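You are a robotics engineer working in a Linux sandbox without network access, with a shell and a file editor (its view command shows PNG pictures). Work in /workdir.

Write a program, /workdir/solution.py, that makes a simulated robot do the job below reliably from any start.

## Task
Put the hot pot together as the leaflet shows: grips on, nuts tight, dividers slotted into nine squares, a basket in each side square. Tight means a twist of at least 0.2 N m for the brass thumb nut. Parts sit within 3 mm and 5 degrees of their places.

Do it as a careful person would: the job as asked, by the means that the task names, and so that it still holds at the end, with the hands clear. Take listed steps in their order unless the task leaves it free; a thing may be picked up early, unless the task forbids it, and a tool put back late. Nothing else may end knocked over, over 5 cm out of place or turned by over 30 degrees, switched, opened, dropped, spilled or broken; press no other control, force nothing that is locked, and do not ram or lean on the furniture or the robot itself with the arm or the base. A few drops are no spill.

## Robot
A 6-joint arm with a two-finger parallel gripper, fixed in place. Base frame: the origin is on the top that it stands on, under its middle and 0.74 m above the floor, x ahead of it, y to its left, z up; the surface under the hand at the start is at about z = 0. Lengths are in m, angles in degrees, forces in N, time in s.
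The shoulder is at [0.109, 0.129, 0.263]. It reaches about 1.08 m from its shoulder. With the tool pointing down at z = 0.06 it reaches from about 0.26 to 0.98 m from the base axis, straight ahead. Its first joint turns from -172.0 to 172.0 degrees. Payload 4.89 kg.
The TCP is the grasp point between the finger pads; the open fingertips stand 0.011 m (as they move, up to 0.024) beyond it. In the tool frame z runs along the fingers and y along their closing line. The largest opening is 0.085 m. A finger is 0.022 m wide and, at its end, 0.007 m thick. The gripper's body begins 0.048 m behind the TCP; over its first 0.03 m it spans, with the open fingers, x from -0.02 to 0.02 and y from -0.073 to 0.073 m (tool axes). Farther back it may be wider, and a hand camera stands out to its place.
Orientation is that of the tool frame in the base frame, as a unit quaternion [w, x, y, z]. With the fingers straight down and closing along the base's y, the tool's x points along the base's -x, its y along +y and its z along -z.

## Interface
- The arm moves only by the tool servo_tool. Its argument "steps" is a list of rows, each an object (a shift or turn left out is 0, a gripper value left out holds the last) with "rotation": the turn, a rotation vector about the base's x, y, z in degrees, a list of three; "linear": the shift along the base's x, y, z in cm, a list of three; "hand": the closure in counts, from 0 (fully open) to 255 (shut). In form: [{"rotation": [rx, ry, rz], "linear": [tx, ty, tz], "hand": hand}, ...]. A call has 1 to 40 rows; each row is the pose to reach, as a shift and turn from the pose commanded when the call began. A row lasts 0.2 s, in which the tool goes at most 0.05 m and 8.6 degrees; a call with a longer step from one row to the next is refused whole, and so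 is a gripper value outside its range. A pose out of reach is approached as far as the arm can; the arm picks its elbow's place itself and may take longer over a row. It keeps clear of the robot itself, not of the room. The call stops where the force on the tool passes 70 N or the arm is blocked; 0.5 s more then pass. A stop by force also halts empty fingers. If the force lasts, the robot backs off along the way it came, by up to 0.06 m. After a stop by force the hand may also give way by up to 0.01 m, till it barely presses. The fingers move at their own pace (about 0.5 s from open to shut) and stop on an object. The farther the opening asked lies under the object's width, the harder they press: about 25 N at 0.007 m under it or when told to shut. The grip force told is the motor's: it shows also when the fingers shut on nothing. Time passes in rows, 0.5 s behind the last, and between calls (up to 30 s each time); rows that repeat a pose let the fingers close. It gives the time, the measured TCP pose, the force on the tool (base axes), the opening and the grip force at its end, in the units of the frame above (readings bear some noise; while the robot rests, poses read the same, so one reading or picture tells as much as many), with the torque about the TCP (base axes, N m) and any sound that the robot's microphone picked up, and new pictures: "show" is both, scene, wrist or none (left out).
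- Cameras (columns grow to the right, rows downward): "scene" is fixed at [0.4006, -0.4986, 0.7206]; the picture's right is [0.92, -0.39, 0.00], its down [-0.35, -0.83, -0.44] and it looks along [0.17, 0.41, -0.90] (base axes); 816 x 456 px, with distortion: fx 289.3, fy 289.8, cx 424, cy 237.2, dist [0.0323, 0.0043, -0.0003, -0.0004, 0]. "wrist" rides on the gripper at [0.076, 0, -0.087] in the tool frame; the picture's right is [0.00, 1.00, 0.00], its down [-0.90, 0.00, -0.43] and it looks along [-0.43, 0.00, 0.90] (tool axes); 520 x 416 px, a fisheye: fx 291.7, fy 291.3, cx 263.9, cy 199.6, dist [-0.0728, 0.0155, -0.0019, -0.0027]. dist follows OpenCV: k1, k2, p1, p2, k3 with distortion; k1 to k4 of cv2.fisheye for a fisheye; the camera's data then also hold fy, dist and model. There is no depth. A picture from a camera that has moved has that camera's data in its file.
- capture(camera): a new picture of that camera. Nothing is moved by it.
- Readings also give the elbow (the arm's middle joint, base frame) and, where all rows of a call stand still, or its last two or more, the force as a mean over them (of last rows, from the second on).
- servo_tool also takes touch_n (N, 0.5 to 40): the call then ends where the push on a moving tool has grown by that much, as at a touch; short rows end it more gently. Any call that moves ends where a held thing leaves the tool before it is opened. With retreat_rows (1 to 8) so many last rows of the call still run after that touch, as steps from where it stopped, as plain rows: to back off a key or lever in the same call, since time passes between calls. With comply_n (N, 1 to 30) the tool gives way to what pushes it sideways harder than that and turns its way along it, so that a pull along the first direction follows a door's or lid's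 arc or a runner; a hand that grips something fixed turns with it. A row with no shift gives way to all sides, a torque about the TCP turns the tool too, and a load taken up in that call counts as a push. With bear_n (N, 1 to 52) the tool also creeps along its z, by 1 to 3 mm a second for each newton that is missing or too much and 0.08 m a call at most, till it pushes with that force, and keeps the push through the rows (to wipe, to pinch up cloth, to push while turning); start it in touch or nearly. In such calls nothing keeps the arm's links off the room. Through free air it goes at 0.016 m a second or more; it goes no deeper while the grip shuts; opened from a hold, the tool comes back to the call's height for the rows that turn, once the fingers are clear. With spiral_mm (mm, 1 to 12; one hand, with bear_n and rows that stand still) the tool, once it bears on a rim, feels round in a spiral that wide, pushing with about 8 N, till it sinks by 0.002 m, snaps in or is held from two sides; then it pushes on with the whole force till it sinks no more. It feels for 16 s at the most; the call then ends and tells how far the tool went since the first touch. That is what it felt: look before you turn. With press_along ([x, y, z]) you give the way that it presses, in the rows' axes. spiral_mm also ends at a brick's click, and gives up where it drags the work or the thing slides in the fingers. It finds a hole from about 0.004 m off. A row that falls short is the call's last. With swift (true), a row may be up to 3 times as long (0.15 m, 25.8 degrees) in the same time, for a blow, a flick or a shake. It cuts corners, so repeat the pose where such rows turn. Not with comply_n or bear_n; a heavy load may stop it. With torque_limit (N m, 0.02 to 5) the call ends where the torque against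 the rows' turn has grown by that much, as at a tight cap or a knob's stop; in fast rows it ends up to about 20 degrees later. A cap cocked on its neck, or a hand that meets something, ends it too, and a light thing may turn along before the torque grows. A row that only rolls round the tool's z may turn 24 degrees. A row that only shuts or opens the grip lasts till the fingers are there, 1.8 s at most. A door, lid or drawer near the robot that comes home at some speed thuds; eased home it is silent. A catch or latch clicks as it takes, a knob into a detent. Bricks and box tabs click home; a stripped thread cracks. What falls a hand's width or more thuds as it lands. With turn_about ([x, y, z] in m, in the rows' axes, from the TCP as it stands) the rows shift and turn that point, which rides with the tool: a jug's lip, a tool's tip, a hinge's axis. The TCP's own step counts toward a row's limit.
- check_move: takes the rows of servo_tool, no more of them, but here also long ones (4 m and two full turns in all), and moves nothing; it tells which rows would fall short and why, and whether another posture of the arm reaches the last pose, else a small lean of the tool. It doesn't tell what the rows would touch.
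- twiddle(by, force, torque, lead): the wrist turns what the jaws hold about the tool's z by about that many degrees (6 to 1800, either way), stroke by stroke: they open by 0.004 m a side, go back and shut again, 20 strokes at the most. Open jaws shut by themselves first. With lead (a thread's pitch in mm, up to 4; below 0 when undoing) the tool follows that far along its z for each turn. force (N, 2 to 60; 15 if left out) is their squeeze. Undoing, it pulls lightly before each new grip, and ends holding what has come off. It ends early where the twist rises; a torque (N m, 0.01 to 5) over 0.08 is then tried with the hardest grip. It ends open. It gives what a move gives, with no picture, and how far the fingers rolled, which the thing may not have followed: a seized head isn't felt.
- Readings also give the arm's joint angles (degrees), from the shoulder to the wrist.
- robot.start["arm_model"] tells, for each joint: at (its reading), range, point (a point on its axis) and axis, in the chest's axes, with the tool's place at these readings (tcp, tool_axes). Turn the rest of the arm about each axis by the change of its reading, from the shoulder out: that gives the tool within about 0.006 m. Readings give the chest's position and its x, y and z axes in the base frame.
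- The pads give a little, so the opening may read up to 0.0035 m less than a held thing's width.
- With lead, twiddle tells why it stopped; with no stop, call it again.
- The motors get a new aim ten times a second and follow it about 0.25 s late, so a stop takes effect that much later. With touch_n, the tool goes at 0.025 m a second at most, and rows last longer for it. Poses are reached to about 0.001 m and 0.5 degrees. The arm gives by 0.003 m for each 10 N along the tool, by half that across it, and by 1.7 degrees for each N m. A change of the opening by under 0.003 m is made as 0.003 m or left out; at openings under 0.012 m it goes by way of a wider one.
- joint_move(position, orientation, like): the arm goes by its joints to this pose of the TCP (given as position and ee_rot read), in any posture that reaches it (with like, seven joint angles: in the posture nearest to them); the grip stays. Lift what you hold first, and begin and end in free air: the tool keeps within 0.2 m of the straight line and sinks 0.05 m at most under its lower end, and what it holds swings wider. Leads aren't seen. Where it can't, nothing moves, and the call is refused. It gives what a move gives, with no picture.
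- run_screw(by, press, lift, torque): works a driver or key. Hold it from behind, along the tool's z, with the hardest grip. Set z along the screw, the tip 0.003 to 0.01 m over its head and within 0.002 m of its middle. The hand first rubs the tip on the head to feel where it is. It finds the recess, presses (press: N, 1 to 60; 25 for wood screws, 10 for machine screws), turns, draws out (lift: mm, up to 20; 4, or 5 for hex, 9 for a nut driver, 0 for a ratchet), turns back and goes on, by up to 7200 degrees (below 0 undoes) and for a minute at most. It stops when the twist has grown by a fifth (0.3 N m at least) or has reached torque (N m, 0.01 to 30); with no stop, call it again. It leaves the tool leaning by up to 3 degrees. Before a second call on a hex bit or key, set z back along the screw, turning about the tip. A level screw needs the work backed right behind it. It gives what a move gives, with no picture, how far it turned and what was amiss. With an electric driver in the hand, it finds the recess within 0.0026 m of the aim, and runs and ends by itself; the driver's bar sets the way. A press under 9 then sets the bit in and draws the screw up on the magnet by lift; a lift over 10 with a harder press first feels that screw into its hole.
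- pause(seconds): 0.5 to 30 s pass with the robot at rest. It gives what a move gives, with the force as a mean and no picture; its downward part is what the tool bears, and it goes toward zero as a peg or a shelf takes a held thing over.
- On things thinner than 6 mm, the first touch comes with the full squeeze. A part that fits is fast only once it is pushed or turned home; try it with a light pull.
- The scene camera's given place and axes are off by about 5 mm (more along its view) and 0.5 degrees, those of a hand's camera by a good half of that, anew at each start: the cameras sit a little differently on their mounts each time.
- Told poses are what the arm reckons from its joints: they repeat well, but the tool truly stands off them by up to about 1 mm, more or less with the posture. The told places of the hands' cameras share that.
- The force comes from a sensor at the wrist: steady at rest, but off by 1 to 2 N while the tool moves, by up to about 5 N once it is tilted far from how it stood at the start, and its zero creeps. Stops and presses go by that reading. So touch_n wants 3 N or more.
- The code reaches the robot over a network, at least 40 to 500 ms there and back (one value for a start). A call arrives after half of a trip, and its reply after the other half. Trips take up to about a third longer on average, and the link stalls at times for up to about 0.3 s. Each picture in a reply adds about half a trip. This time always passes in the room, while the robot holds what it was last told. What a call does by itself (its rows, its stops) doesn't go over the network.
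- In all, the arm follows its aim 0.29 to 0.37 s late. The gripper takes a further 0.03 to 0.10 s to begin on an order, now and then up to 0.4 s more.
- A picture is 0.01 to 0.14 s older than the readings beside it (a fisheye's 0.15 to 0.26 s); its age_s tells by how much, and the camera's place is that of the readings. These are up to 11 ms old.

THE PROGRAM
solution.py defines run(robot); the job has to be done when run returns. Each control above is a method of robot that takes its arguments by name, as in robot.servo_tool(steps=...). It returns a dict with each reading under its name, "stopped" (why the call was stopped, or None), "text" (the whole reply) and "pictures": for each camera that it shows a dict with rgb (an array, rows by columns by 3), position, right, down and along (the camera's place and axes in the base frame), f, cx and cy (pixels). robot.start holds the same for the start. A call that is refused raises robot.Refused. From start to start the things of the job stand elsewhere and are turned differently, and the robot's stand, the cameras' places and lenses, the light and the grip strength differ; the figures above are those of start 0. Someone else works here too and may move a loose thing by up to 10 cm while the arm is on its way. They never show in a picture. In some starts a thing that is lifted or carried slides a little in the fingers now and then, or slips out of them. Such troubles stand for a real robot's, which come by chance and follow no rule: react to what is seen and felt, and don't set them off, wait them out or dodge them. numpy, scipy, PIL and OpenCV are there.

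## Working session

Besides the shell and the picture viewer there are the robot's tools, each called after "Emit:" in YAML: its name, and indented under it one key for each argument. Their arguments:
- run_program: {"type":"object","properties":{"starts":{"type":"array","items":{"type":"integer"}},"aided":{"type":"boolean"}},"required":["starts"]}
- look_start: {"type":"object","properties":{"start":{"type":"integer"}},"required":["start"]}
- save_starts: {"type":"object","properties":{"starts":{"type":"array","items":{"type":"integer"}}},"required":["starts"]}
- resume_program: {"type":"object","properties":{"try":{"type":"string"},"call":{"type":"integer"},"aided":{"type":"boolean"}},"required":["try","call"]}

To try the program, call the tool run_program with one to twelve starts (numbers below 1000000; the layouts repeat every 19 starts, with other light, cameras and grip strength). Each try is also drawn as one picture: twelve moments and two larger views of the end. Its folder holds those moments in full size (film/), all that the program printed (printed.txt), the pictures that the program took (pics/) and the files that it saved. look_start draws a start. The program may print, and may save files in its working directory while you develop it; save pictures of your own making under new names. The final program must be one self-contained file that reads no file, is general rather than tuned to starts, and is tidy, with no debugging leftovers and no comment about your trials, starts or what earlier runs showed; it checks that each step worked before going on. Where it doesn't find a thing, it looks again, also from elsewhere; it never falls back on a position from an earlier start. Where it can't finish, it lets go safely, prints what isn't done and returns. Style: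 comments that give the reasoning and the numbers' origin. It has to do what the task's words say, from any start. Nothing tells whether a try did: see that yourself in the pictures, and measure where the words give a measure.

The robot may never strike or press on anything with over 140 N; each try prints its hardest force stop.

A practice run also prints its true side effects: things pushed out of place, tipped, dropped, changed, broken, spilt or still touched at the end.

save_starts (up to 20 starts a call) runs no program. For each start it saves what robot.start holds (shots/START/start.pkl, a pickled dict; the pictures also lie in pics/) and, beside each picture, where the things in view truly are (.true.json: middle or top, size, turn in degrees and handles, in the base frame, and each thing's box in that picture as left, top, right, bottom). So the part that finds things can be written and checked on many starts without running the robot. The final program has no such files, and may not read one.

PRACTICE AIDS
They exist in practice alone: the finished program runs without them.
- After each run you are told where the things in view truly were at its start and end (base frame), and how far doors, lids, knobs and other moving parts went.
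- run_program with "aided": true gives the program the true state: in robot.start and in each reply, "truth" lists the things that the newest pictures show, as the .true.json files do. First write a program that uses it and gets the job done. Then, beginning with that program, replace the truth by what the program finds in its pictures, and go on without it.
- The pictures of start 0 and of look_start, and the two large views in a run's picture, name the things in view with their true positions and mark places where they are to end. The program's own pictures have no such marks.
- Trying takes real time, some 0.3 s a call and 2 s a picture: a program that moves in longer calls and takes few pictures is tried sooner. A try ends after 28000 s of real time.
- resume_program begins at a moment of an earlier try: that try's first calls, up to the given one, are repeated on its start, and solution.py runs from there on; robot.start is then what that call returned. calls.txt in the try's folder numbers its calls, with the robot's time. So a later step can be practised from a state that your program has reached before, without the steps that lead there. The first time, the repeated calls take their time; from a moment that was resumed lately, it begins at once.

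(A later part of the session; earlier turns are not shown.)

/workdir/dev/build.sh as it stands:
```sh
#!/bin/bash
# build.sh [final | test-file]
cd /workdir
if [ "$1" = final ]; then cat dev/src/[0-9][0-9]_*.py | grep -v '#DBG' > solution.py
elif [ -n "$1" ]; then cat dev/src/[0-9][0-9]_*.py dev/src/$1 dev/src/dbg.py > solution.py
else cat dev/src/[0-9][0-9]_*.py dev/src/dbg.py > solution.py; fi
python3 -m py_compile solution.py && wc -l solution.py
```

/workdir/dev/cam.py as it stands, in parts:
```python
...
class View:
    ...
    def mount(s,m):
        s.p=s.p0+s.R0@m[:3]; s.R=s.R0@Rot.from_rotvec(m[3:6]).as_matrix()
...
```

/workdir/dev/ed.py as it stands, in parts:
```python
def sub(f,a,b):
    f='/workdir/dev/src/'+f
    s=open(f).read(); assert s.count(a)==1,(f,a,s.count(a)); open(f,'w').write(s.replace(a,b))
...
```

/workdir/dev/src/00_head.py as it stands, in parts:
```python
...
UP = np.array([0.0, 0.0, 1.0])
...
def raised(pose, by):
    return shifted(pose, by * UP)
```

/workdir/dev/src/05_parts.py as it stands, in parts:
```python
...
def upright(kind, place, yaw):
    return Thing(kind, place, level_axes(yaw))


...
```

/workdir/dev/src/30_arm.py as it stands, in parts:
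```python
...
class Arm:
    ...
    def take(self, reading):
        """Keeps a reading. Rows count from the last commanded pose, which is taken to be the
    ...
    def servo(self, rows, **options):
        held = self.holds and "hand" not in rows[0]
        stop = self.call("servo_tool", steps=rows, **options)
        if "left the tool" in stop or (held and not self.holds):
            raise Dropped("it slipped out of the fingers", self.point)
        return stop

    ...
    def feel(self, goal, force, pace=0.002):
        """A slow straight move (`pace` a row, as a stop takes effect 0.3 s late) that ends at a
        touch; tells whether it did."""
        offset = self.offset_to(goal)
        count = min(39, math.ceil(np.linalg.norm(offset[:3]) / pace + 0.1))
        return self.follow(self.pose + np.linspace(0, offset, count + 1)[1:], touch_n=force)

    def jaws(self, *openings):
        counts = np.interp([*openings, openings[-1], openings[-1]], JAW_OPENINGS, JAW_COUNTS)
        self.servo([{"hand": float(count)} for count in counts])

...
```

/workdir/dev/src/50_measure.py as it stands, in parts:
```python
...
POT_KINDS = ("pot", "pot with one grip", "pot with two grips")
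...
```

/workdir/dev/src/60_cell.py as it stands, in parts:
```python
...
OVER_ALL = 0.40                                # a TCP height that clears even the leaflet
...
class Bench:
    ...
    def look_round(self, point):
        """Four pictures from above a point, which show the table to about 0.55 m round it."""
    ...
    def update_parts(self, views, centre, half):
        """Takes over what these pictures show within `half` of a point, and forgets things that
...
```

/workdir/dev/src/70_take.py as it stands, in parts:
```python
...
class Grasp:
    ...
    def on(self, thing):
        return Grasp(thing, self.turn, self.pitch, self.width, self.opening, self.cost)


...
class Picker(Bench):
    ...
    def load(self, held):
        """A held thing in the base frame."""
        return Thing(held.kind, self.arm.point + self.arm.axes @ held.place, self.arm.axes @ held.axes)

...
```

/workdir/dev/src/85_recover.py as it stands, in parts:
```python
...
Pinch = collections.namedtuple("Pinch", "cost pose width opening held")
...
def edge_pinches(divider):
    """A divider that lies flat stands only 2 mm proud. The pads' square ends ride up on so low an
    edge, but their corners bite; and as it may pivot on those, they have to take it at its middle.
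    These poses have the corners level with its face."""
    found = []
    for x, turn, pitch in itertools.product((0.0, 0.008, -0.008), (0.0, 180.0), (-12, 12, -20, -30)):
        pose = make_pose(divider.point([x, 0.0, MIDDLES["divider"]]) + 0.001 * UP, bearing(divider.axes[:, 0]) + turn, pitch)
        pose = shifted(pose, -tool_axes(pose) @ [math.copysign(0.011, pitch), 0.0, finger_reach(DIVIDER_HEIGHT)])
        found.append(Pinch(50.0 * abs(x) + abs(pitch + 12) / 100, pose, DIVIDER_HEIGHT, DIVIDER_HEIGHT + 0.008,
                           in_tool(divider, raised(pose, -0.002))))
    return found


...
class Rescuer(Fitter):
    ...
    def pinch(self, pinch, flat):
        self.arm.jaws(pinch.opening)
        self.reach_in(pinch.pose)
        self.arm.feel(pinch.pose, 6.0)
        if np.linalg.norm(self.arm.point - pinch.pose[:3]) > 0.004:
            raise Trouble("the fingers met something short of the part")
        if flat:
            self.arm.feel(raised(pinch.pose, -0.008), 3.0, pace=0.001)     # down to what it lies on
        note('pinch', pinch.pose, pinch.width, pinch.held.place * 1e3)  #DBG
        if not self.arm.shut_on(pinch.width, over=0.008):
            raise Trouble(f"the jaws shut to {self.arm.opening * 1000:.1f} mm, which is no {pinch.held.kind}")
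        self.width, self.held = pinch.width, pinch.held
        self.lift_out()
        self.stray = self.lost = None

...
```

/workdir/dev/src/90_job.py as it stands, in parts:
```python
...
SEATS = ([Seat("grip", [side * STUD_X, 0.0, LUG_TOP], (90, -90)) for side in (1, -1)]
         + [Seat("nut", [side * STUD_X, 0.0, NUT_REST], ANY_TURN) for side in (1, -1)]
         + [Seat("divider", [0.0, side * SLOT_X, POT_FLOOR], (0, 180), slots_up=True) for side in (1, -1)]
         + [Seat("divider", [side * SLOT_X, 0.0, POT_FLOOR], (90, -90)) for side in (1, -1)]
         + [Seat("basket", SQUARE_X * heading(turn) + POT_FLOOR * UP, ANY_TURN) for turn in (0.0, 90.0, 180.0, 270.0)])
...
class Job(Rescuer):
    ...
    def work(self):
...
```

```bash
cd /workdir; cat dev/src/t5.py dev/src/t4.py dev/src/t_state.py dev/src/dbg.py dev/log.sh dev/ed.py
```

```text
def restore(robot, mount, bias, pot, room, rack, filled, parts=()):
    j = Job(robot); j.arm.mount = np.r_[np.array(mount[:3]) * 1e-3, np.radians(mount[3:])]; j.arm.bias[:2] = np.array(bias) * 1e-3; j.arm.take(j.arm.reading)
    P = lambda kind, p: upright(kind, [p[0] * 1e-3, p[1] * 1e-3, 0], p[2])
    j.pot = P(POT_KINDS[min(2, filled)], pot); j.room = [P('leaflet', room[0]), P('wall', room[1])]; j.rack = P('rack', rack)
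    j.filled = list(SEATS[:filled]); j.parts = [P(p[0], p[1:]) for p in parts]
    return j
def true_flat(j):
    return [(t['centre'], t['yaw'], t['tilt']) for t in j.arm.reading.get('truth', []) if t['name'] == 'divider' and 20 < t['tilt'] < 160]
def run(robot):
    j = restore(robot, [-0.02,-3.08,-0.29,0.071,-0.0018,-0.0688], [-0.39,-0.50], (542.3,-199.6,26.8), [(670,-30,45),(834.7,137.6,45.5)], (383,57,51), 7)
    a = j.arm; a.look(); print(true_flat(j))
    def raw(rows, **o): return a.call('servo_tool', steps=rows, **o)
    def J(*w):
        try: a.jaws(*w)
        except Trouble: pass
        s = a.reading['stopped'] or ''; s = s[s.find('limit at'):][:14] if s else ''
        return '%.1f z%.1f f%.1f g%.0f %s|' % (a.opening * 1e3, a.point[2] * 1e3, a.reading['ft_force'][2], a.reading['grip_force'], s)
    for pitch, mode in [(-12, 0), (-12, 0), (-20, 0), (-12, 1), (-12, 1), (-20, 1), (-12, 2), (-12, 2), (-20, 2)]:
        c, yaw, _ = true_flat(j)[0]; yaw = wrap(yaw, 180)
        pose = make_pose(np.array([c[0], c[1], 0.002]), yaw, pitch)
        pose = shifted(pose, -tool_axes(pose) @ [math.copysign(0.011, pitch), 0.0, finger_reach(DIVIDER_HEIGHT)])
        a.jaws(0.066); j.travel([raised(pose, 0.08)]); a.straight(raised(pose, 0.004)); a.feel(raised(pose, -0.008), 3.0, pace=0.001)
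        log = ['t%.1f' % (a.point[2] * 1e3)]
        if mode == 0:
            log += [J(0.0625), J(0.059), J(0.0555)]; raw([{'linear': [0, 0, 0.5]}] * 2); log += [J(0.051)]
        elif mode == 1:
            log += [J(0.0625), J(0.059)]; raw([{'linear': [0, 0, 0.2]}] * 3); log += [J(0.059), J(0.0555), J(0.051)]
        else:
            raw([{'linear': [0, 0, 0.22]}] * 3); log += [J(0.066), J(0.0625, 0.059, 0.0555, 0.051)]
        raw([{'linear': [0, 0, 0.5 * i]} for i in range(1, 4)]); t0 = a.reading['clock']
        for k in range(5):
            stop = raw([{'linear': [math.sin(i * math.pi / 4) * 1.5, 0, 0]} for i in range(1, 17)])
            if stop or not a.holds: break
        t = a.reading['clock'] - t0; o = a.opening
        raw([{}] * 2, show='wrist')
        print(pitch, mode, *log, 'after %.1f s: %.1f' % (t, o * 1e3))
        raw([{'linear': [0, 0, -0.2 * i]} for i in range(1, 12)], touch_n=3.0); raw([{'linear': [0, 0, 0.1]}] * 2); J(0.07); a.straight(raised(a.pose, 0.09)); a.look()
ANY_TURN = range(0, 360, 15)
SEATS = ([Seat("grip", [side * STUD_X, 0.0, LUG_TOP], (90, -90)) for side in (1, -1)]
         + [Seat("nut", [side * STUD_X, 0.0, NUT_REST], ANY_TURN) for side in (1, -1)]
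         + [Seat("divider", [0.0, side * SLOT_X, POT_FLOOR], (0, 180), slots_up=True) for side in (1, -1)]
         + [Seat("divider", [side * SLOT_X, 0.0, POT_FLOOR], (90, -90)) for side in (1, -1)]
         + [Seat("basket", SQUARE_X * heading(turn) + POT_FLOOR * UP, ANY_TURN) for turn in (0.0, 90.0, 180.0, 270.0)])


def run(robot):
    j = Fitter(robot); j.survey()
    rng = np.random.default_rng(int(abs(j.arm.mount[0]) * 1e9))
    k = rng.integers(0, 5)
    def go(seat, drop):
        _INJ['plan'] = (lambda kind: 9.0) if drop else None
        try:
            if seat.kind == 'divider':
                def plan(kind): return rng.uniform(0.06, 0.13 + apart(j.arm.point, j.pot.place))
                _INJ['plan'] = plan if drop else None
                j.fetch_divider(seat.slots_up, seat.on(j.pot))
            else:
                def plan(kind): return rng.uniform(0.06, 0.12 + apart(j.arm.point, j.pot.point(seat.place)))
                _INJ['plan'] = plan if drop else None
                j.fetch_part(seat.kind, seat.on(j.pot))
            j.put(seat); j.let_go(); j.filled.append(seat)
        except Dropped:
            j.held = None; spot = j.arm.point * [1, 1, 0]
            j.arm.straight(raised(j.arm.pose, 0.06)); j.arm.jaws(0.085); ns = []
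            y0 = j.arm.pose[3]
            for turn in (0, 90, 180, 270):
                try: j.look_at(spot + 0.03 * UP, 0.32, y0 + turn + TURNS[:5], (25, 10, 0)); ns.append(_ROBOT['n'])
                except NoWay: pass
            note('DROP', seat.kind, *ns)
            return False
        except Trouble as t:
            note('TROUBLE', t)
            if j.held: raise
            return False
        return True
    try:
        for i, seat in enumerate(SEATS[4:8]):
            if not go(seat, i >= k): break
        for seat in SEATS[8:11] + SEATS[:1] + SEATS[2:3]:
            go(seat, True)
    except Trouble as t: note('END', t)
def restore(robot, mount, bias, pot, room, rack, filled, parts=()):
    j = Job(robot); j.arm.mount = np.r_[np.array(mount[:3]) * 1e-3, np.radians(mount[3:])]; j.arm.bias[:2] = np.array(bias) * 1e-3; j.arm.take(j.arm.reading)
    P = lambda kind, p: upright(kind, [p[0] * 1e-3, p[1] * 1e-3, 0], p[2])
    j.pot = P(POT_KINDS[min(2, filled)], pot); j.room = [P('leaflet', room[0]), P('wall', room[1])]; j.rack = P('rack', rack)
    j.filled = list(SEATS[:filled]); j.parts = [P(p[0], p[1:]) for p in parts]
    return j
def true_flat(j):
    return [(t['centre'], t['yaw'], t['tilt']) for t in j.arm.reading.get('truth', []) if t['name'] == 'divider' and 20 < t['tilt'] < 160]

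_LOG = open('log.txt', 'w')
_ROBOT = {'n': 0, 'clock': 0}
def _fmt(x):
    if isinstance(x, Thing):
        return f"{x.kind}[{x.place[0]*1e3:.1f},{x.place[1]*1e3:.1f},{x.place[2]*1e3:.1f} yaw {x.yaw:.2f} tilt {np.degrees(x.axes[2,0]):.1f},{np.degrees(x.axes[2,1]):.1f}]"
    if isinstance(x, (float, np.floating)): return f"{x:.4g}"
    if isinstance(x, np.ndarray): return np.array2string(x, precision=4 if np.abs(x).max(initial=0) < 1.5 else 2, suppress_small=True, max_line_width=300)
    if isinstance(x, (list, tuple)): return '(' + ' '.join(_fmt(y) for y in x) + ')'
    return str(x)
def note(*a):
    _LOG.write(f"[{_ROBOT['n']} {_ROBOT['clock']}] " + ' '.join(_fmt(x) for x in a) + '\n'); _LOG.flush()
class _Spy:
    def __init__(s, r): s._r = r; s.start = r.start; s.Refused = r.Refused; s.calls = []
    def __getattr__(s, name):
        f = getattr(s._r, name)
        def g(**kw):
            r = f(**kw); _ROBOT['n'] += 1; _ROBOT['clock'] = r.get('clock', _ROBOT['clock'])
            s.calls.append((_ROBOT['n'], name, kw, {k: ({c: {a: b for a, b in p.items() if a != 'rgb'} for c, p in v.items()} if k == 'pictures' else v) for k, v in r.items()}))
            if r.get('stopped'): note('  STOP', name, r['stopped'].replace('the force on the tool changed by as much as was asked','touch').split('; the commanded')[0], r.get('position'), r.get('ft_force'), r.get('opening'))
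            snd = [l for l in r['text'].split('\n') if 'sound' in l or 'heard' in l]
            if snd: note('  SOUND', snd)
            return r
        return g
_run = run
def run(robot):
    import pickle, time
    spy = _Spy(robot); t = time.process_time()
    try: _run(spy)
    finally:
        note('cpu', time.process_time() - t); pickle.dump(spy.calls, open('calls.pkl', 'wb'))

# practice only: let go of the load part way, to try the recovery
_INJ = {'left': None, 'plan': None, 'count': 0}
_close_on, _let_go = Picker.close_on, Fitter.let_go
def _close(s, grasp):
    _close_on(s, grasp)
    if _INJ['plan'] and grasp.thing.place[2] < 0.05:
        _INJ['left'] = _INJ['plan'](grasp.thing.kind)
        if _INJ['left'] is not None: note('ARMED', grasp.thing.kind, _INJ['left'])
Picker.close_on = _close
_servo = Arm.servo
def _servo_inj(s, rows, **o):
    if _INJ['left'] is not None and ('touch_n' in o or 'hand' in rows[0]): _INJ['left'] = None
    if _INJ['left'] is not None and 'linear' in rows[0]:
        p = np.array([[0, 0, 0]] + [r['linear'] for r in rows]) / 100
        d = np.cumsum(np.linalg.norm(np.diff(p, axis=0), axis=1))
        if d[-1] > _INJ['left']:
            k = min(int(np.argmax(d > _INJ['left'])) + 1, len(rows) - 1); _INJ['left'] = None
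            rows = [dict(r) for r in rows[:k + 2]]
            for r in rows[k:]: r['hand'] = float(np.interp(min(0.085, s.opening + 0.025), JAW_OPENINGS, JAW_COUNTS))
            _servo(s, rows, **o); _servo(s, [{'hand': 255.0}] * 3)
            note('INJECTED', s.point)
            raise Dropped("it slipped out of the fingers", s.point)
        _INJ['left'] -= d[-1]
    return _servo(s, rows, **o)
Arm.servo = _servo_inj
#!/bin/bash
# log.sh start [grep pattern]
d=$(ls -d /workdir/runs/*_start$1 | tail -1)
grep -v 'spot \|rack rack' $d/log.txt | grep -E "${2:-.}" | cut -c1-${3:-200}
def sub(f,a,b):
    f='/workdir/dev/src/'+f
    s=open(f).read(); assert s.count(a)==1,(f,a,s.count(a)); open(f,'w').write(s.replace(a,b))
def between(f,a,b,new):
    f='/workdir/dev/src/'+f
    s=open(f).read(); assert s.count(a)==1,(f,a,s.count(a)); i=s.index(a); j=s.index(b,i) if b else len(s)
    open(f,'w').write(s[:i]+new+s[j:])
```

```bash
cd /workdir/dev; python3 - <<'E'
from ed import *
sub('85_recover.py','''        if flat:
            self.arm.feel(raised(pinch.pose, -0.008), 3.0, pace=0.001)     # down to what it lies on
''','''        if flat:
            # The corners find the level of what it lies on and close in along that. They swing down
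            # as they do, so the hand comes up by as much before the squeeze, which would jam them.
            self.arm.feel(raised(pinch.pose, -0.008), 3.0, pace=0.001)
            self.arm.jaws(pinch.width + 0.0045, pinch.width + 0.001)
            self.arm.servo([{"linear": [0.0, 0.0, 0.2]}] * 3)
''')
E
cat > src/t5.py <<'E'
def restore(robot, mount, bias, pot, room, rack, filled, parts=()):
    j = Job(robot); j.arm.mount = np.r_[np.array(mount[:3]) * 1e-3, np.radians(mount[3:])]; j.arm.bias[:2] = np.array(bias) * 1e-3; j.arm.take(j.arm.reading)
    P = lambda kind, p: upright(kind, [p[0] * 1e-3, p[1] * 1e-3, 0], p[2])
    j.pot = P(POT_KINDS[min(2, filled)], pot); j.room = [P('leaflet', room[0]), P('wall', room[1])]; j.rack = P('rack', rack)
    j.filled = list(SEATS[:filled]); j.parts = [P(p[0], p[1:]) for p in parts]
    return j
def run(robot):
    j = restore(robot, [-0.02,-3.08,-0.29,0.071,-0.0018,-0.0688], [-0.39,-0.50], (542.3,-199.6,26.8), [(670,-30,45),(834.7,137.6,45.5)], (389,55,49), 7)
    j.lost = j.arm.point * [1, 1, 0]
    j.arm.jaws(0.085)
    j.overview = j.look_round(j.pot.place + OVER_ALL * UP)
    j.update_parts(j.overview, j.pot.place, 0.62)
    del SEATS[8:]
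    j.work()
E
./build.sh t5.py; sed -n 285,300p ../runs/024_start62/calls.txt | cut -c1-200; grep -n "TROUBLE\|STOP" ../runs/024_start62/log.txt | tail -22 | cut -c1-220
```

```text
2534 solution.py
285 1000.3 s servo_tool
286 1005.4 s servo_tool
287 1006.8 s servo_tool
288 1010.5 s servo_tool
289 1011.8 s servo_tool
290 1016.0 s servo_tool
291 1017.3 s servo_tool
292 1021.6 s servo_tool
293 1023.0 s servo_tool
294 1027.4 s servo_tool
295 1028.7 s servo_tool
296 1035.3 s servo_tool
297 1038.0 s servo_tool
298 1041.4 s servo_tool
299 1043.1 s servo_tool
300 1044.9 s servo_tool
110:[195 771.8]   STOP servo_tool stopped in row 3: touch (0.5289 -0.166 0.1093) (0.6 -1.4 -1.4) 0.002
112:[196 777.5]   STOP servo_tool stopped in row 5: it sank and bears again, or is held from two sides (0.5288 -0.1667 0.0638) (0.7 -1.2 0.6) 0.002
114:[198 780.9]   STOP servo_tool stopped in row 3: touch (0.5288 -0.1666 0.0638) (0.7 -0.7 0.1) 0.002
116:[203 794.1]   STOP servo_tool stopped in row 22: touch (0.5274 -0.1706 0.0857) (-0.4 -0.5 2.6) 0
133:[224 843.8]   STOP servo_tool stopped in row 20: touch (0.5625 -0.2296 0.1056) (0.4 -1.7 -0.1) 0.002
135:[225 845.2]   STOP servo_tool stopped in row 3: touch (0.5628 -0.2297 0.1061) (0.9 -2 1.3) 0.002
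137:[226 851.8]   STOP servo_tool stopped in row 5: it sank and bears again, or is held from two sides (0.5621 -0.2304 0.0609) (0.8 -1.3 -1.1) 0.002
139:[228 855.1]   STOP servo_tool stopped in row 4: touch (0.5621 -0.2305 0.0609) (0.8 -0.5 -0.1) 0.002
141:[233 868.3]   STOP servo_tool stopped in row 21: touch (0.5603 -0.2338 0.0858) (0 -0.2 2.1) 0
156:[254 922.9]   STOP servo_tool stopped in row 39: touch (0.5752 -0.1867 0.0616) (0.2 -0.4 3) 0.002
158:[259 936.0]   STOP servo_tool stopped in row 21: touch (0.5713 -0.184 0.086) (0.3 -0.3 2.2) 0
170:[274 971.7]   STOP servo_tool stopped in row 6: the held thing left the tool (0.4822 -0.0762 0.1897) (-0.5 0.4 1) 0
172:[274 971.7] TROUBLE it slipped out of the fingers
186:[304 1054.1]   STOP servo_tool stopped in row 1: the force on the tool passed its limit at 145 N (the readings are from after the stop) (0.536 0.0631 0.0259) (-1.1 0 4.3) 0
188:[304 1054.1] TROUBLE the jaws shut to 0.0 mm, which is no divider
203:[338 1152.9] TROUBLE the jaws shut to 0.0 mm, which is no divider
218:[372 1251.2] TROUBLE the jaws shut to 0.0 mm, which is no divider
231:[396 1319.1] TROUBLE the hand cannot get at the divider where it lies
244:[416 1379.6] TROUBLE the hand cannot get at the divider where it lies
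257:[437 1444.3] TROUBLE the hand cannot get at the divider where it lies
270:[457 1503.5] TROUBLE the hand cannot get at the divider where it lies
283:[478 1567.6] TROUBLE the hand cannot get at the divider where it lies
```

Emit:
resume_program:
  try: "024_start62"
  call: 274

```text
start 62: the program ran to its end; ended at 1599 s after 226 calls; force stops 2, the hardest at 70 N; side effects: none; picture: runs/040_start62/film.png
truly, at the start (base frame, m): hot pot middle [0.541, -0.203, 0.042], turned 27.0 degrees; divider middle [0.344, 0.094, 0.039], turned 49.0 degrees; divider middle [0.374, 0.068, 0.039], turned 49.0 degrees; divider middle [0.404, 0.042, 0.039], turned 49.0 degrees; divider middle [0.435, 0.016, 0.039], turned 49.0 degrees; dipping basket middle [0.643, -0.389, 0.055], turned 133.0 degrees; dipping basket middle [0.871, -0.219, 0.055], turned -169.0 degrees; dipping basket middle [0.549, -0.556, 0.055], turned 23.0 degrees; dipping basket middle [0.671, -0.493, 0.055], turned -6.0 degrees; wooden grip middle [0.893, -0.333, 0.007], turned -90.0 degrees; wooden grip middle [0.773, -0.312, 0.007], turned 123.0 degrees; brass thumb nut middle [0.791, -0.522, 0.007], turned -145.0 degrees; brass thumb nut middle [0.692, -0.338, 0.007], turned 13.0 degrees; divider rack middle [0.389, 0.055, 0.014], turned -41.0 degrees; leaflet middle [0.741, 0.036, 0.133], turned -46.0 degrees
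truly, at the end (base frame, m): hot pot middle [0.541, -0.2, 0.042], turned 27.0 degrees; divider middle [0.526, -0.168, 0.033], turned 27.0 degrees; divider middle [0.558, -0.232, 0.033], turned 27.0 degrees; divider middle [0.574, -0.184, 0.033], turned -63.0 degrees; divider middle [0.51, -0.217, 0.033], turned -63.0 degrees; dipping basket middle [0.643, -0.389, 0.055], turned 133.0 degrees; dipping basket middle [0.871, -0.219, 0.055], turned -169.0 degrees; dipping basket middle [0.549, -0.556, 0.055], turned 23.0 degrees; dipping basket middle [0.671, -0.493, 0.055], turned -6.0 degrees; wooden grip middle [0.411, -0.266, 0.065], turned -153.0 degrees; wooden grip middle [0.671, -0.133, 0.065], turned -153.0 degrees; brass thumb nut middle [0.672, -0.134, 0.079], turned -127.0 degrees; brass thumb nut middle [0.411, -0.266, 0.079], turned 2.0 degrees; leaflet middle [0.746, 0.039, 0.133], turned -47.0 degrees; divider rack middle [0.38, 0.057, 0.014], turned -41.0 degrees
Setback: it slipped out of the fingers
Setback: it slipped out of the fingers
```

```bash
cd /workdir; dev/log.sh 62 . 230
```

```text
[9 995.9] == divider False [ 0.4828 -0.0757  0.    ]
[12 1003.3] pot pot with two grips[542.0,-199.6,-0.0 yaw 26.84 tilt 0.0,0.0] 0.8504 [-0.3177 -0.0366 -0.0154]
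[21 1030.4] plate divider[528.5,-11.2,1.9 yaw -197.46 tilt -0.4,-57.3] 90.06 (0.603 0.6316 0.7006 0.7376 0.7491) 0.7576 0.726 0.0006054
[21 1030.4] near ((divider[528.5,-11.2,1.9 yaw -197.46 tilt -0.4,-57.3] 0.7576))
[30 1058.1] plate divider[476.2,13.8,1.6 yaw -232.60 tilt 0.1,-57.3] 90.05 (0.3378 0.3388 0.3479 0.7028 0.7112) 0.7149 0.0009063 0.7171
[30 1058.1] near ((divider[528.7,-10.9,1.6 yaw -52.60 tilt 0.1,57.3] 0.7149))
[30 1058.1] located divider[476.2,13.8,1.6 yaw -232.60 tilt 0.1,-57.3] 90.05
[38 1081.5]   STOP servo_tool stopped in row 20: touch (0.492 -0.0214 0.0258) (-0.3 -0.4 2.1) 0.0304
[39 1089.7] dragged [-90. -70.  -0.] [-180. -140.   -0.] [  0.31  -0.16   0.03 -25.41   0.17  -0.27] (2 -2.9 10.5)
[42 1096.9] == divider False [0.5024 0.0015 0.0016]
[45 1103.3] pot pot with two grips[542.1,-199.2,0.0 yaw 26.83 tilt -0.0,-0.0] 1 [0.0814 0.451  0.0251]
[55 1133.1] plate divider[360.2,-83.3,1.3 yaw -112.29 tilt -0.1,-57.3] 89.66 (0.3843 0.46 0.4729 0.69 0.7099) 0.7158 -0.00334 0.7662
[55 1133.1] near ((divider[401.5,-124.0,1.7 yaw 67.71 tilt -0.1,57.3] 0.7158))
[55 1133.1] located divider[360.2,-83.3,1.3 yaw -112.29 tilt -0.1,-57.3] 89.66
[63 1155.4]   STOP servo_tool stopped in row 20: touch (0.3805 -0.1042 0.0256) (-0.9 0.7 1.8) 0.03
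[64 1163.5] dragged [-20. -20.  -0.] [-40. -40.  -0.] [  0.34  -0.14   0.03 -44.56  -0.11  -0.57] (0.4 2.7 9)
[67 1170.4] == divider False [ 0.3809 -0.1037  0.0015]
[70 1176.5] pot pot with two grips[542.0,-199.1,-0.0 yaw 26.89 tilt -0.0,-0.0] 1 [-0.0415  0.0408 -0.0317]
[79 1204.7] plate divider[385.0,-144.9,1.8 yaw -131.25 tilt 0.0,-57.3] 90.5 (0.3623 0.4059 0.4074 0.7108 0.7283) 0.7482 0.8151 -0.004407
[79 1204.7] near ((divider[385.0,-144.9,1.8 yaw -131.25 tilt 0.0,-57.3] 0.7482))
[79 1204.7] located divider[343.9,-104.0,1.2 yaw 48.75 tilt 0.0,57.3] 89.5
[79 1204.7] stage 1 20 7
[89 1234.3]   STOP servo_tool stopped in row 6: touch (0.3691 -0.12 0.0196) (-1.5 0.6 2) 0.066
[90 1236.8]   STOP servo_tool stopped in row 4: the force on the tool passed its limit at 70 N (the readings are from after the stop) (0.3685 -0.12 0.0217) (-1.5 0.1 0.5) 0.0581
[91 1238.3] pinch [ 0.37 -0.12  0.02 45.17 12.    0.  ] 0.058 [10.79 29.   17.84]
[92 1240.3] shut 0.058 0.0581 32.1 [ 0.37 -0.12  0.02 45.4  11.83 -0.03] (-1 0.9 0)
[92 1240.3] lift [ 0.  0. 20.]
[93 1242.5]   STOP servo_tool stopped in row 8: the held thing left the tool (0.3687 -0.1201 0.0372) (-1 0.7 0.7) 0.0515
[93 1242.5] TROUBLE it slipped out of the fingers
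[93 1242.5] == divider True [ 0.3644 -0.1245  0.0015]
[96 1248.8] == divider False [ 0.3691 -0.1196  0.0372]
[99 1254.7] pot pot with two grips[541.7,-199.5,-0.1 yaw 26.81 tilt -0.0,0.0] 1 [-0.314  -0.3405 -0.072 ]
[108 1282.6] plate divider[343.1,-103.1,1.6 yaw -45.92 tilt -0.2,-57.3] 89.99 (0.3837 0.4172 0.4307 0.7234 0.7305) 0.7611 0.001742 0.8207
[108 1282.6] near ((divider[384.4,-143.8,1.6 yaw -225.92 tilt -0.2,57.3] 0.7611))
[108 1282.6] located divider[343.1,-103.1,1.6 yaw -45.92 tilt -0.2,-57.3] 89.99
[108 1282.6] stage 1 20 7
[117 1309.9]   STOP servo_tool stopped in row 6: touch (0.3681 -0.1197 0.0193) (-1.1 0.3 1.5) 0.0663
[118 1312.2]   STOP servo_tool stopped in row 4: the force on the tool passed its limit at 70 N (the readings are from after the stop) (0.3688 -0.12 0.0216) (0 -0.1 0.3) 0.0581
[119 1313.7] pinch [ 0.37 -0.12  0.02 45.42 12.    0.  ] 0.058 [10.79 29.   17.84]
[120 1315.5] shut 0.058 0.0581 32 [ 0.37 -0.12  0.02 45.46 12.15  0.11] (-1.5 0.9 0.1)
[120 1315.5] lift [ 0.  0. 20.]
[123 1324.8]   STOP servo_tool stopped in row 5: the held thing left the tool (0.3778 -0.12 0.1676) (-1.7 0.2 1.3) 0.0492
[123 1324.8]   SOUND (heard: thud)
[123 1324.8] TROUBLE it slipped out of the fingers
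[123 1324.8] == divider True None
[124 1326.3] == divider False [ 0.3782 -0.1195  0.1676]
[127 1332.0] pot pot with two grips[541.8,-199.6,-0.1 yaw 26.83 tilt -0.0,-0.0] 0.9444 [ 0.1374 -0.0716 -0.0958]
[136 1359.8] plate divider[349.3,-103.0,2.1 yaw 12.15 tilt -0.4,-57.3] 90.73 (0.6663 0.7047 0.7779 0.7822 0.7838) 0.8135 0.0003482 0.6809
[136 1359.8] near ((divider[385.8,-148.1,1.3 yaw -167.85 tilt -0.4,57.3] 0.8135))
[145 1387.3] plate divider[349.4,-102.8,1.7 yaw -140.24 tilt -0.0,-57.3] 89.65 (0.3753 0.3966 0.4417 0.7608 0.7686) 0.7766 0.00138 0.8095
[145 1387.3] near ((divider[385.8,-148.0,2.1 yaw 39.76 tilt -0.0,57.3] 0.7766))
[145 1387.3] located divider[349.4,-102.8,1.7 yaw -140.24 tilt -0.0,-57.3] 89.65
[145 1387.3] stage 1 19 6
[154 1413.0]   STOP servo_tool stopped in row 6: touch (0.373 -0.1217 0.0191) (-1.1 0.1 2.6) 0.0663
[156 1416.5] pinch [   0.37   -0.12    0.02 -141.12  -12.      0.  ] 0.058 [-10.79 -29.    17.84]
[157 1418.9] shut 0.058 0.0581 32.3 [   0.37   -0.12    0.02 -140.86  -12.16   -0.06] (-1.6 0.7 1.4)
[157 1418.9] lift [ 0.  0. 20.]
[166 1445.1]   STOP servo_tool stopped in row 14: touch (0.4887 -0.1107 0.0913) (-1.5 -0.1 1) 0.0581
[166 1445.1] lowered -1.096 (-1.5 -0.1 1)
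[166 1445.1] set down [  0.49  -0.11   0.09  26.73 -11.8    0.03] -1.096
[171 1454.8] == divider False [ 0.4953 -0.1071  0.0716]
[174 1460.1] pot pot with two grips[542.0,-199.1,-0.0 yaw 26.80 tilt -0.0,-0.0] 0.6792 [ 0.1884  0.4186 -0.0292]
[183 1487.5] plate divider[482.5,-81.1,71.5 yaw -161.79 tilt 0.0,-57.3] 89.96 (0.3849 0.3919 0.4056 0.7533 0.7568) 0.7786 0.6823 -0.0002327
[183 1487.5] near ((divider[482.5,-81.1,71.5 yaw -161.79 tilt 0.0,-57.3] 0.7786))
[183 1487.5] located divider[508.4,-133.0,71.6 yaw 18.21 tilt 0.0,57.3] 90.04
[183 1487.5] stage 0 245 6
[191 1510.9] pinch [   0.43   -0.1     0.08 -153.46    0.01  -60.04] 0.002 [50.    0.   68.02]
[192 1512.7] shut 0.002 0.0069 41.1 [   0.43   -0.1     0.08 -153.78   -0.03  -61.35] (1.8 -1.5 7.5)
[192 1512.7] lift [ 0.  0. 20.]
[200 1534.9]   STOP servo_tool stopped in row 12: touch (0.3466 -0.5136 0.0697) (-1.2 0.3 1.3) 0.002
[200 1534.9] lowered 1.683 (-1.2 0.3 1.3)
[200 1534.9] set down [   0.35   -0.51    0.07 -119.74    0.03    0.41] 1.683
[205 1543.8] shut 0.002 0.002 35.8 [   0.37   -0.47    0.06 -119.72  -25.11   -0.02] (-2 0.1 1.9)
[205 1543.8] grasp divider[371.5,-469.6,0.0 yaw -119.74 tilt 0.0,0.0] 0 -25
[206 1545.2] anew -1.125 0.9678
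[207 1547.5] == divider False None
[209 1552.4] pot pot with two grips[542.4,-198.8,0.2 yaw 26.86 tilt 0.0,0.0] 1.009 [0.4145 0.3522 0.1742]
[214 1568.1]   STOP servo_tool stopped in row 38: touch (0.5123 -0.2211 0.0612) (-1.4 -0.1 -0.2) 0.002
[214 1568.1] lowered 0.09085 (-1.4 -0.1 -0.2)
[214 1568.1] aside 1.043
[219 1581.3]   STOP servo_tool stopped in row 21: touch (0.5078 -0.217 0.0859) (-0.5 0.8 2.4) 0
[219 1581.3] lowered -0.03955 (-0.5 0.8 2.4)
[220 1583.3] == inspect False None
[226 1598.2] pot pot with two grips[542.3,-199.6,-0.1 yaw 26.89 tilt -0.0,-0.0] 1 [-0.1467 -0.8277 -0.0892]
[226 1598.2] cpu 21.62
```

```bash
cd /workdir; cat runs/039_start62/printed.txt | cut -c1-330; cat runs/038_start62/printed.txt | cut -c1-330; python3 - <<'E'
import pickle
c=pickle.load(open('/workdir/runs/040_start62/calls.pkl','rb'))
for n,name,kw,r in c:
    if n in (88,89,90,91,92,93,117,118,119,120,121,122,123,154,155,156,157,158):
        print(n, [s.get('hand') for s in kw['steps']][:6], r['position'], r['opening'], r['grip_force'], r['ft_force'], (r['stopped'] or '')[:200])
E
```

```text
[([0.3, -0.202, 0.001], 58.0, 90)]
-12 0 t19.3 62.0 z20.2 f5.2 g1 | 59.1 z20.9 f6.7 g1 | 58.1 z22.3 f1.3 g20 limit at 78 N | 58.1 z25.9 f-1.1 g32 | after 20.8 s: 58.1
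-12 0 t19.6 62.7 z20.0 f3.1 g0 | 58.4 z21.1 f6.8 g2 | 58.1 z22.0 f0.6 g19 limit at 74 N | 58.1 z26.1 f-0.8 g33 | after 4.1 s: 51.5
-20 0 t20.4 62.7 z21.0 f2.7 g0 | 58.7 z21.8 f6.4 g1 | 58.1 z22.1 f-2.3 g18 limit at 82 N | 58.1 z26.8 f-1.3 g32 | after 20.7 s: 58.1
-12 1 t19.5 63.4 z20.2 f2.9 g0 | 59.1 z21.1 f6.7 g0 | 59.1 z21.2 f1.3 g0 | 58.1 z21.6 f1.1 g20 | 58.1 z21.7 f0.3 g32 | after 20.7 s: 58.1
-12 1 t19.3 62.7 z20.1 f3.1 g0 | 58.4 z21.1 f8.5 g1 | 58.1 z21.2 f1.3 g0 | 58.1 z21.4 f5.0 g20 | 58.1 z22.0 f0.7 g33 | after 20.8 s: 58.1
-20 1 t20.4 62.7 z21.0 f2.7 g1 | 59.1 z21.7 f6.5 g1 | 58.7 z22.5 f-0.6 g0 | 57.8 z22.6 f-0.8 g20 | 57.8 z22.4 f-0.2 g26 | after 21.0 s: 58.1
-12 2 t19.4 66.0 z21.5 f0.6 g0 | 58.1 z21.6 f0.6 g32 | after 20.7 s: 58.1
-12 2 t19.3 66.0 z21.3 f0.2 g0 | 58.1 z21.4 f0.6 g32 | after 20.8 s: 58.1
-20 2 t20.1 66.0 z22.0 f0.6 g0 | 58.1 z22.2 f1.1 g32 | after 4.1 s: 51.5
[([0.3, -0.202, 0.001], 58.0, 90)]
-12 0 True stopped in row 6: the force on the tool passed its limit at 95 N (the readings are from after the stop); the commanded pose is now the measured one 3.3999999999998636 closed 58.1 f -1.3 grip 31.1| after 20.8 s: 58.1  [([0.3, -0.201, 0.017], 58.0, 90)] z 14.5
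12 0 True stopped in row 6: the force on the tool passed its limit at 85 N (the readings are from after the stop); the commanded pose is now the measured one 2.3999999999998636 closed 58.1 f 2.7 grip 31.4| after 12.0 s: 52.5 stopped  [([0.315, -0.206, 0.001], 59.0, 90)] z 14.0
-12 0.002 True stopped in row 5: the force on the tool passed its limit at 82 N (the readings are from after the stop); the commanded pose is now the measured one 2.400000000000091 closed 58.1 f -0.5 grip 30.7| after 20.7 s: 58.1  [([0.314, -0.205, 0.016], 59.0, 90)] z 13.6
-12 0.006 False None 2.7000000000000455 closed 49.5 f 9.6 grip 3.2| after 4.2 s: 52.1  [([0.31, -0.204, 0.001], 59.0, 90)] z 12.3
-20 0 True stopped in row 6: the force on the tool passed its limit at 96 N (the readings are from after the stop); the commanded pose is now the measured one 2.900000000000091 closed 58.1 f -2.1 grip 33.7| after 4.0 s: 51.5 stopped  [([0.303, -0.209, 0.001], 58.0, 90)] z 14.0
-12 0 True stopped in row 5: the force on the tool passed its limit at 96 N (the readings are from after the stop); the commanded pose is now the measured one 2.0 closed 58.1 f -1.2 grip 34.5| after 20.8 s: 58.1  [([0.303, -0.209, 0.017], 58.0, 90)] z 14.3
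88 [None, None, None, None, None, None] [0.3682, -0.12, 0.0231] 0.066 0.2 [-1.0, 0.3, 1.9] 
89 [None, None, None, None, None, None] [0.3691, -0.12, 0.0196] 0.066 0.4 [-1.5, 0.6, 2.0] stopped in row 6: the force on the tool changed by as much as was asked; the commanded pose now lies on the row's line, as far along as the tool got
90 [68.34389140271495, 78.47963800904976, 78.47963800904976, 78.47963800904976] [0.3685, -0.12, 0.0217] 0.0581 8.1 [-1.5, 0.1, 0.5] stopped in row 4: the force on the tool passed its limit at 70 N (the readings are from after the stop); the commanded pose is now the measured one
91 [None, None, None] [0.3687, -0.1201, 0.023] 0.0581 6.9 [-0.8, 0.9, -0.1] 
92 [91.51131221719456, 101.6470588235294, 101.6470588235294, 101.6470588235294] [0.3688, -0.12, 0.0234] 0.0581 32.1 [-1.0, 0.9, 0.0] 
93 [None, None, None, None, None, None] [0.3687, -0.1201, 0.0372] 0.0515 0.0 [-1.0, 0.7, 0.7] stopped in row 8: the held thing left the tool; the commanded pose is now the measured one
117 [None, None, None, None, None, None] [0.3681, -0.1197, 0.0193] 0.0663 0.0 [-1.1, 0.3, 1.5] stopped in row 6: the force on the tool changed by as much as was asked; the commanded pose now lies on the row's line, as far along as the tool got
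118 [68.34389140271495, 78.47963800904976, 78.47963800904976, 78.47963800904976] [0.3688, -0.12, 0.0216] 0.0581 6.9 [0.0, -0.1, 0.3] stopped in row 4: the force on the tool passed its limit at 70 N (the readings are from after the stop); the commanded pose is now the measured one
119 [None, None, None] [0.3686, -0.1199, 0.0226] 0.0581 6.5 [-1.6, 1.0, 0.0] 
120 [91.51131221719456, 101.6470588235294, 101.6470588235294, 101.6470588235294] [0.3686, -0.1199, 0.0223] 0.0581 32.0 [-1.5, 0.9, 0.1] 
121 [None, None, None, None, None, None] [0.3687, -0.1197, 0.0428] 0.0581 31.5 [-1.4, 0.8, -0.4] 
122 [None, None, None, None, None, None] [0.3685, -0.1203, 0.1125] 0.0581 31.5 [-1.2, 0.4, 0.0] 
123 [None, None, None, None, None, None] [0.3778, -0.12, 0.1676] 0.0492 0.0 [-1.7, 0.2, 1.3] stopped in row 5: the held thing left the tool; the commanded pose is now the measured one
154 [None, None, None, None, None, None] [0.373, -0.1217, 0.0191] 0.0663 0.2 [-1.1, 0.1, 2.6] stopped in row 6: the force on the tool changed by as much as was asked; the commanded pose now lies on the row's line, as far along as the tool got
155 [68.34389140271495, 78.47963800904976, 78.47963800904976, 78.47963800904976] [0.373, -0.1221, 0.0212] 0.0584 0.9 [-2.3, 1.1, 8.1] 
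156 [None, None, None] [0.3729, -0.1221, 0.0213] 0.0584 0.2 [-1.5, 0.7, 2.3] 
157 [91.51131221719456, 101.6470588235294, 101.6470588235294, 101.6470588235294] [0.3728, -0.122, 0.0215] 0.0581 32.3 [-1.6, 0.7, 1.4] 
158 [None, None, None, None, None, None] [0.3725, -0.1215, 0.0411] 0.0581 32.6 [-1.4, 0.4, -0.2] 
```

```bash
cd /workdir/dev; python3 - <<'E'
from ed import *
sub('85_recover.py','''            # The corners find the level of what it lies on and close in along that. They swing down
            # as they do, so the hand comes up by as much before the squeeze, which would jam them.
            self.arm.feel(raised(pinch.pose, -0.008), 3.0, pace=0.001)
            self.arm.jaws(pinch.width + 0.0045, pinch.width + 0.001)
            self.arm.servo([{"linear": [0.0, 0.0, 0.2]}] * 3)
''','''            # The corners find the level of what it lies on. They swing down by 2 mm as they close
            # in, and would jam there under the squeeze, so the hand first comes up by as much.
            self.arm.feel(raised(pinch.pose, -0.008), 3.0, pace=0.001)
            self.arm.servo([{"linear": [0.0, 0.0, 0.2]}] * 3)
''')
sub('85_recover.py','''        found.append(Pinch(50.0 * abs(x) + abs(pitch + 12) / 100,''','''        found.append(Pinch(50.0 * abs(x) + abs(pitch + 12) / 100,''')
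E
./build.sh; cat src/55_fallen.py
```

```text
2519 solution.py
# ---------------------------------------------------------------------------------- fallen parts
# A part that has slipped out of the fingers may lie anywhere and any way up.

TABLE = [block((0.0, 0.0), 0.0, 0.0, 0.0, 0.0, 5.0)]
COMPASS = heading(np.arange(0.0, 360.0, 22.5))[:, :2]


def in_sight(points, eye, blocks):
    """Whether nothing of these obstacles hides each point; the last 8 mm don't count."""
    steps = np.arange(0.008, 0.12, 0.002)[:, None, None]
    return (distance(points + steps * unit(eye - points), blocks) > 0).all(0)


def patches(view, kind):
    """The pixels of each patch that has this kind's colour."""
    mask = (view.looks[PATCHES[kind][0]] > 0.4) & view.free
    labels, _ = ndimage.label(ndimage.binary_closing(mask, iterations=2))
    found = [np.transpose(pixels[::-1]) for pixels in ndimage.value_indices(labels, ignore_value=0).values()]
    return [pixels for pixels in found if len(pixels) > 25]


def size_of(kind):
    return np.linalg.norm(BODIES[kind] - MIDDLES[kind] * UP, axis=1).max()


def crossings(views, kind, spot, reach, blocks):
    """Points near a spot, and outside these obstacles, at which the lines of sight to such
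    patches in two pictures meet; those with most of the colour round them first."""
    sights = [[(view.place, view.rays(pixels.mean(0))) for pixels in patches(view, kind)] for view in views]
    points = []
    for first, second in itertools.combinations(sights, 2):
        for (a, ray_a), (b, ray_b) in itertools.product(first, second):
            s, t = np.linalg.lstsq(np.column_stack([ray_a, -ray_b]), b - a, rcond=None)[0]
            point, gap = (a + s * ray_a + b + t * ray_b) / 2, np.linalg.norm(a + s * ray_a - b - t * ray_b)
            if gap < 0.015 and -0.01 < point[2] < 0.19 and apart(point, spot) < reach and distance(point, blocks) > 0:
                points.append(point)

    def colour(point):
        round_it = point + rings((0.003, 0.0), (0.007, 0.0))[None]
        return sum(np.nansum(view.read(view.looks[PATCHES[kind][0]], round_it)) for view in views)

    points.sort(key=colour, reverse=True)
    return [p for k, p in enumerate(points) if all(np.linalg.norm(p - q) > size_of(kind) for q in points[:k])]


def cup_shows(views, basket):
    """How speckled the pictures are where a basket's perforated cup would be."""
    x, y, z = np.meshgrid(*[np.linspace(-0.016, 0.016, 5)] * 3)
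    points = basket.point(np.stack([x, y, z + BASKET_RIM / 2], -1).reshape(25, 5, 3))
    greys = [np.log(view.rgb[..., 1] + 10.0) for view in views]
    specks = [view.read(cv2.blur(np.abs(grey - cv2.medianBlur(grey, 5)), (5, 5)), points)
              for view, grey in zip(views, greys)]
    return np.median(np.nan_to_num(specks), axis=(1, 2)).mean()


# The ways in which each part comes to lie, as turns about its y and x, and how far off those it is
# at times when it leans on something. A silhouette from above hardly tells a slight lean.
LIES = {"grip": ([(0, 0), (0, 90), (40, 0), (-40, 0)], (6.0, 10.0)),
        "nut": ([(0, 0), (0, 180), (0, 90), (0, -90)], (5.0, 5.0)),
        "basket": ([(0, 0), (0, 180), (0, 90), (0, -90), (0, 45), (0, -45)], (20.0, 20.0))}


def fit_body(views, kind, middle, blocks):
    """Turns and shifts a part till it rests on something and, in each picture, its coloured body
    reaches as far every way as the patch near `middle` does. Returns the part and the share of
    those reaches that fit."""
    seen = []
    for view in views:
        spot, reach = view.project(middle), view.focal[0] * size_of(kind) / np.linalg.norm(middle - view.place)
        near = [(np.linalg.norm(pixels - spot, axis=1).min(), pixels) for pixels in patches(view, kind)]
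        gap, pixels = min(near, key=lambda pair: pair[0], default=(math.inf, None))
        if gap < reach:
            pixels = pixels[np.linalg.norm(pixels - spot, axis=1) < 2 * reach]
            seen.append((view, (pixels @ COMPASS.T).max(0) + 0.5))
    if len(seen) < 2:
        return None, 0.0
    blocks = [b for b in blocks if distance(middle, [b]) < 0.11] + TABLE
    lies, leans = LIES[kind]

    def misses(part):
        body = part.point(BODIES[kind])
        miss = np.concatenate([(view.project(body) @ COMPASS.T).max(0) - reaches for view, reaches in seen])
        return miss - np.tanh(miss).mean()             # blur makes all patches a little too wide or narrow

    def costs(part, soft):
        # A patch is often too small, being partly hidden or in deep shade, but seldom too large.
        # A basket may also lie on its stem, which is not among its points.
        miss = misses(part) / soft
        resting = distance(part.skin, blocks).min() / (0.004 if kind == "basket" else 0.001) / soft
        return np.append(softened(miss) * np.where(miss < 0, 1.5, 1.0), 3.0 * softened(resting))

    def settled(part):
        scale, state = spread(0.02, 0.02, 0.02, *leans, 0.0 if kind in ROUND_KINDS else 30.0), np.zeros(6)
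        for soft in (4.0, 1.0):
            fitted = least_squares(lambda x: np.append(costs(part.nudged(x * scale), soft), 2.0 * softened(x / 2.0)), state,
                                   max_nfev=20)
            state = fitted.x
        part = part.nudged(state * scale)
        return 2 * fitted.cost - (1500.0 * cup_shows(views, part) if kind == "basket" else 0.0), part

    fits = []
    for lie in lies:
        turns = Rotation.from_euler("ZYX", [(yaw, *lie) for yaw in range(0, 180, 15)], degrees=True).as_matrix()
        fits.append(settled(min((centred(kind, middle, axes) for axes in turns),
                                key=lambda part: (softened(misses(part) / 4.0) ** 2).sum())))
    part = min(fits, key=lambda pair: pair[0])[1]
    note('body', part, part.tilt, len(seen), [(round(c), round(p.tilt)) for c, p in fits])  #DBG
    return part, (np.abs(misses(part)) < 2.0).sum() / (len(COMPASS) * max(3, len(seen)))


class Edges:
    """Where several pictures show edges, by their direction. A divider mirrors what is round it,
    so it has no colour to be known by."""
    BINS = 12

    def __init__(self, views, known):
        self.views, self.maps = views, []
        for view in views:
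            image = np.log(cv2.GaussianBlur(view.rgb, (0, 0), 0.8) + 20.0)
            image = np.stack([image.mean(-1), 2.0 * image @ np.float32(NOT_GREEN)], -1)
            slope_y, slope_x = np.gradient(image, axis=(0, 1))
            blind = cv2.dilate((~view.free).astype(np.uint8), np.ones((5, 5), np.uint8))
            for divider in known:
                rim = view.project(divider.point(DIVIDER_RIM[0])).round().astype(np.int32)
                cv2.polylines(blind, [rim], True, 1, 5)
            maps = []
            for c, s, _ in heading(np.arange(self.BINS) * 180.0 / self.BINS):
                clean = np.abs(slope_y * c - slope_x * s) - 1.5 * np.abs(slope_x * c + slope_y * s)
                strength = np.sqrt(ramp(clean.max(-1), 0.005, 0.09)) * (blind == 0)
                maps.append(cv2.GaussianBlur(strength.astype(np.float32), (0, 0), 0.8))
            self.maps.append(np.array(maps))

    def along(self, points, directions, exact=False, weights=None):
        """How plainly, in the mean over the pictures, an edge runs through each point that way."""
        values = []
        for view, maps in zip(self.views, self.maps):
            pixels = view.project(points)
            turn = bearing(view.project(points + 0.001 * directions) - pixels)
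            index = [np.round(turn * self.BINS / 180.0) % self.BINS, pixels[..., 1], pixels[..., 0]]
            values.append(ndimage.map_coordinates(maps, index, order=int(exact)))
        return np.average(values, 0, weights)

    def score(self, divider):
        return self.along(divider.point(DIVIDER_RIM[0]), DIVIDER_RIM[1] @ divider.axes.T, exact=True).mean()

    def strokes(self, view):
        """The lines of sight to both ends of each straight piece of edge in a picture."""
        images = (view.rgb.mean(-1) * 1.2, 128.0 + 3.0 * view.rgb @ NOT_GREEN)
        found = [cv2.createLineSegmentDetector().detect(np.clip(image, 0, 255).astype(np.uint8))[0] for image in images]
        ends = np.vstack([np.zeros((0, 1, 4)), *(lines for lines in found if lines is not None)]).reshape(-1, 2, 2)
        return view.rays(ends[np.linalg.norm(ends[:, 0] - ends[:, 1], axis=1) > 22])

    def lines(self, spot, reach, shunned):
        """The plainest straight edges in space near a spot and off the shunned obstacles, as (middle,
        direction). The plane through a stroke in one picture cuts that through a stroke in another."""
        middles, directions = [], []
        for (a, rays_a), (b, rays_b) in itertools.permutations([(v.place, self.strokes(v)) for v in self.views], 2):
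            normals = unit(np.cross(rays_b[:, 0], rays_b[:, 1]))
            facing = np.einsum("iek,jk->ije", rays_a, normals) + 1e-9
            ends = a + rays_a[:, None] * ((normals @ (b - a))[None, :, None] / facing)[..., None]
            middle, direction = ends.mean(2), unit(ends[:, :, 1] - ends[:, :, 0])
            sight = unit(middle - b)
            inside = np.einsum("ijk,jk->ij", sight, unit(rays_b.sum(1))) > (rays_b[:, 0] * rays_b[:, 1]).sum(1)
            good = (inside & (np.abs(direction[..., 2]) < 0.65) & (np.abs(middle[..., 2] - 0.06) < 0.07)
                    & (np.linalg.norm((middle - spot)[..., :2], axis=-1) < reach))
            middles.append(middle[good])
            directions.append(direction[good])
        middles, directions = np.vstack(middles), np.vstack(directions)
        steps = np.linspace(-0.06, 0.06, 13)[:, None, None]
        scores = self.along(middles + steps * directions, directions).mean(0) * (distance(middles, shunned) > 0.008)
        lines = []
        while len(lines) < 40 and scores.max(initial=0.0) > 0.15:
            middle, direction = middles[scores.argmax()], directions[scores.argmax()]
            lines.append((middle, direction))
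            scores[(np.linalg.norm(np.cross(middles - middle, direction), axis=1) < 0.005)
                   & (np.abs(directions @ direction) > 0.998)] = 0.0
        return lines

    def plate_on(self, middle, direction):
        """The divider that fits best with one of its long edges on this line."""
        side = unit(np.cross(UP, direction))
        c, s, _ = heading(np.arange(0.0, 360.0, 2.0)).T
        ups = c[:, None] * side + s[:, None] * np.cross(direction, side)
        ups = ups[middle[2] + DIVIDER_HEIGHT * ups[:, 2] > -0.006]
        steps = np.linspace(-0.07, 0.07, 15)[:, None, None]
        up = ups[self.along(middle + DIVIDER_HEIGHT * ups + steps * direction, direction).mean(0).argmax()]
        axes = np.column_stack([direction, np.cross(up, direction), up])
        places = middle + np.arange(-0.1, 0.1, 0.0015)[:, None] * direction
        scores = self.along(places[:, None] + DIVIDER_RIM[0] @ axes.T, DIVIDER_RIM[1] @ axes.T).mean(1)
        return Thing("divider", places[scores.argmax()], axes)

    def settled(self, divider):
        scale = spread(0.002, 0.002, 0.002, 3.0, 1.0, 1.0)
        step = minimize(lambda x: -self.score(divider.nudged(x * scale)), np.zeros(6), method="Nelder-Mead",
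                        options={"initial_simplex": np.vstack([np.zeros(6), np.eye(6)]), "xatol": 0.05, "maxfev": 250}).x
        return divider.nudged(step * scale)

    def slots(self, divider):
        """How plainly slots show in a divider's upper half, by the pictures that see its faces."""
        weights = [(unit(view.place - divider.middle) @ divider.axes[:, 1]) ** 4 + 1e-6 for view in self.views]

        def edges_at(*offsets):
            points = itertools.product(np.add.outer([SLOT_X, -SLOT_X], offsets).ravel(), [0.0], np.linspace(0.034, 0.054, 8))
            return self.along(divider.point(list(points)), divider.axes[:, 2], True, weights).mean()

        return edges_at(-0.0014, 0.0014) - edges_at(-0.009, 0.009)


def divider_rim():
    """Points round a divider, short of its chamfers, and the edge's direction at each."""
    x, z = DIVIDER_HALF, DIVIDER_HEIGHT
    edges = [((0.005 - x, 0, 0), (x - 0.005, 0, 0), 24), ((x, 0, 0.005), (x, 0, z - 0.005), 10),
             ((x - 0.005, 0, z), (0.005 - x, 0, z), 24), ((-x, 0, z - 0.005), (-x, 0, 0.005), 10)]
    return (np.vstack([np.linspace(a, b, count) for a, b, count in edges]),
            np.vstack([np.tile(unit(np.subtract(b, a)), (count, 1)) for a, b, count in edges]))


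DIVIDER_RIM = divider_rim()


def fit_plate(views, spot, reach, known, blocks, shunned):
    """The divider near a spot that is none of the known ones, with its slots towards its own z,
    and how plainly it shows. The leaflet has to be shunned, as its ruled lines would pass for one."""
    edges = Edges(views, known)

    def worth(divider):
        sunk = np.clip(-distance(divider.skin, blocks + TABLE) - 0.003, 0.0, 0.005).mean()
        return edges.score(divider) - 100.0 * sunk

    rough = sorted((edges.plate_on(*line) for line in edges.lines(spot, reach, shunned)), key=worth)[-5:]
    if not rough:
        return None, 0.0
    best = max((edges.settled(divider) for divider in rough), key=worth)
    note('plate', best, best.tilt, [worth(d) for d in rough], worth(best), edges.slots(best), edges.slots(best.flipped()))  #DBG
    return max((best, best.flipped()), key=edges.slots), worth(best)
```

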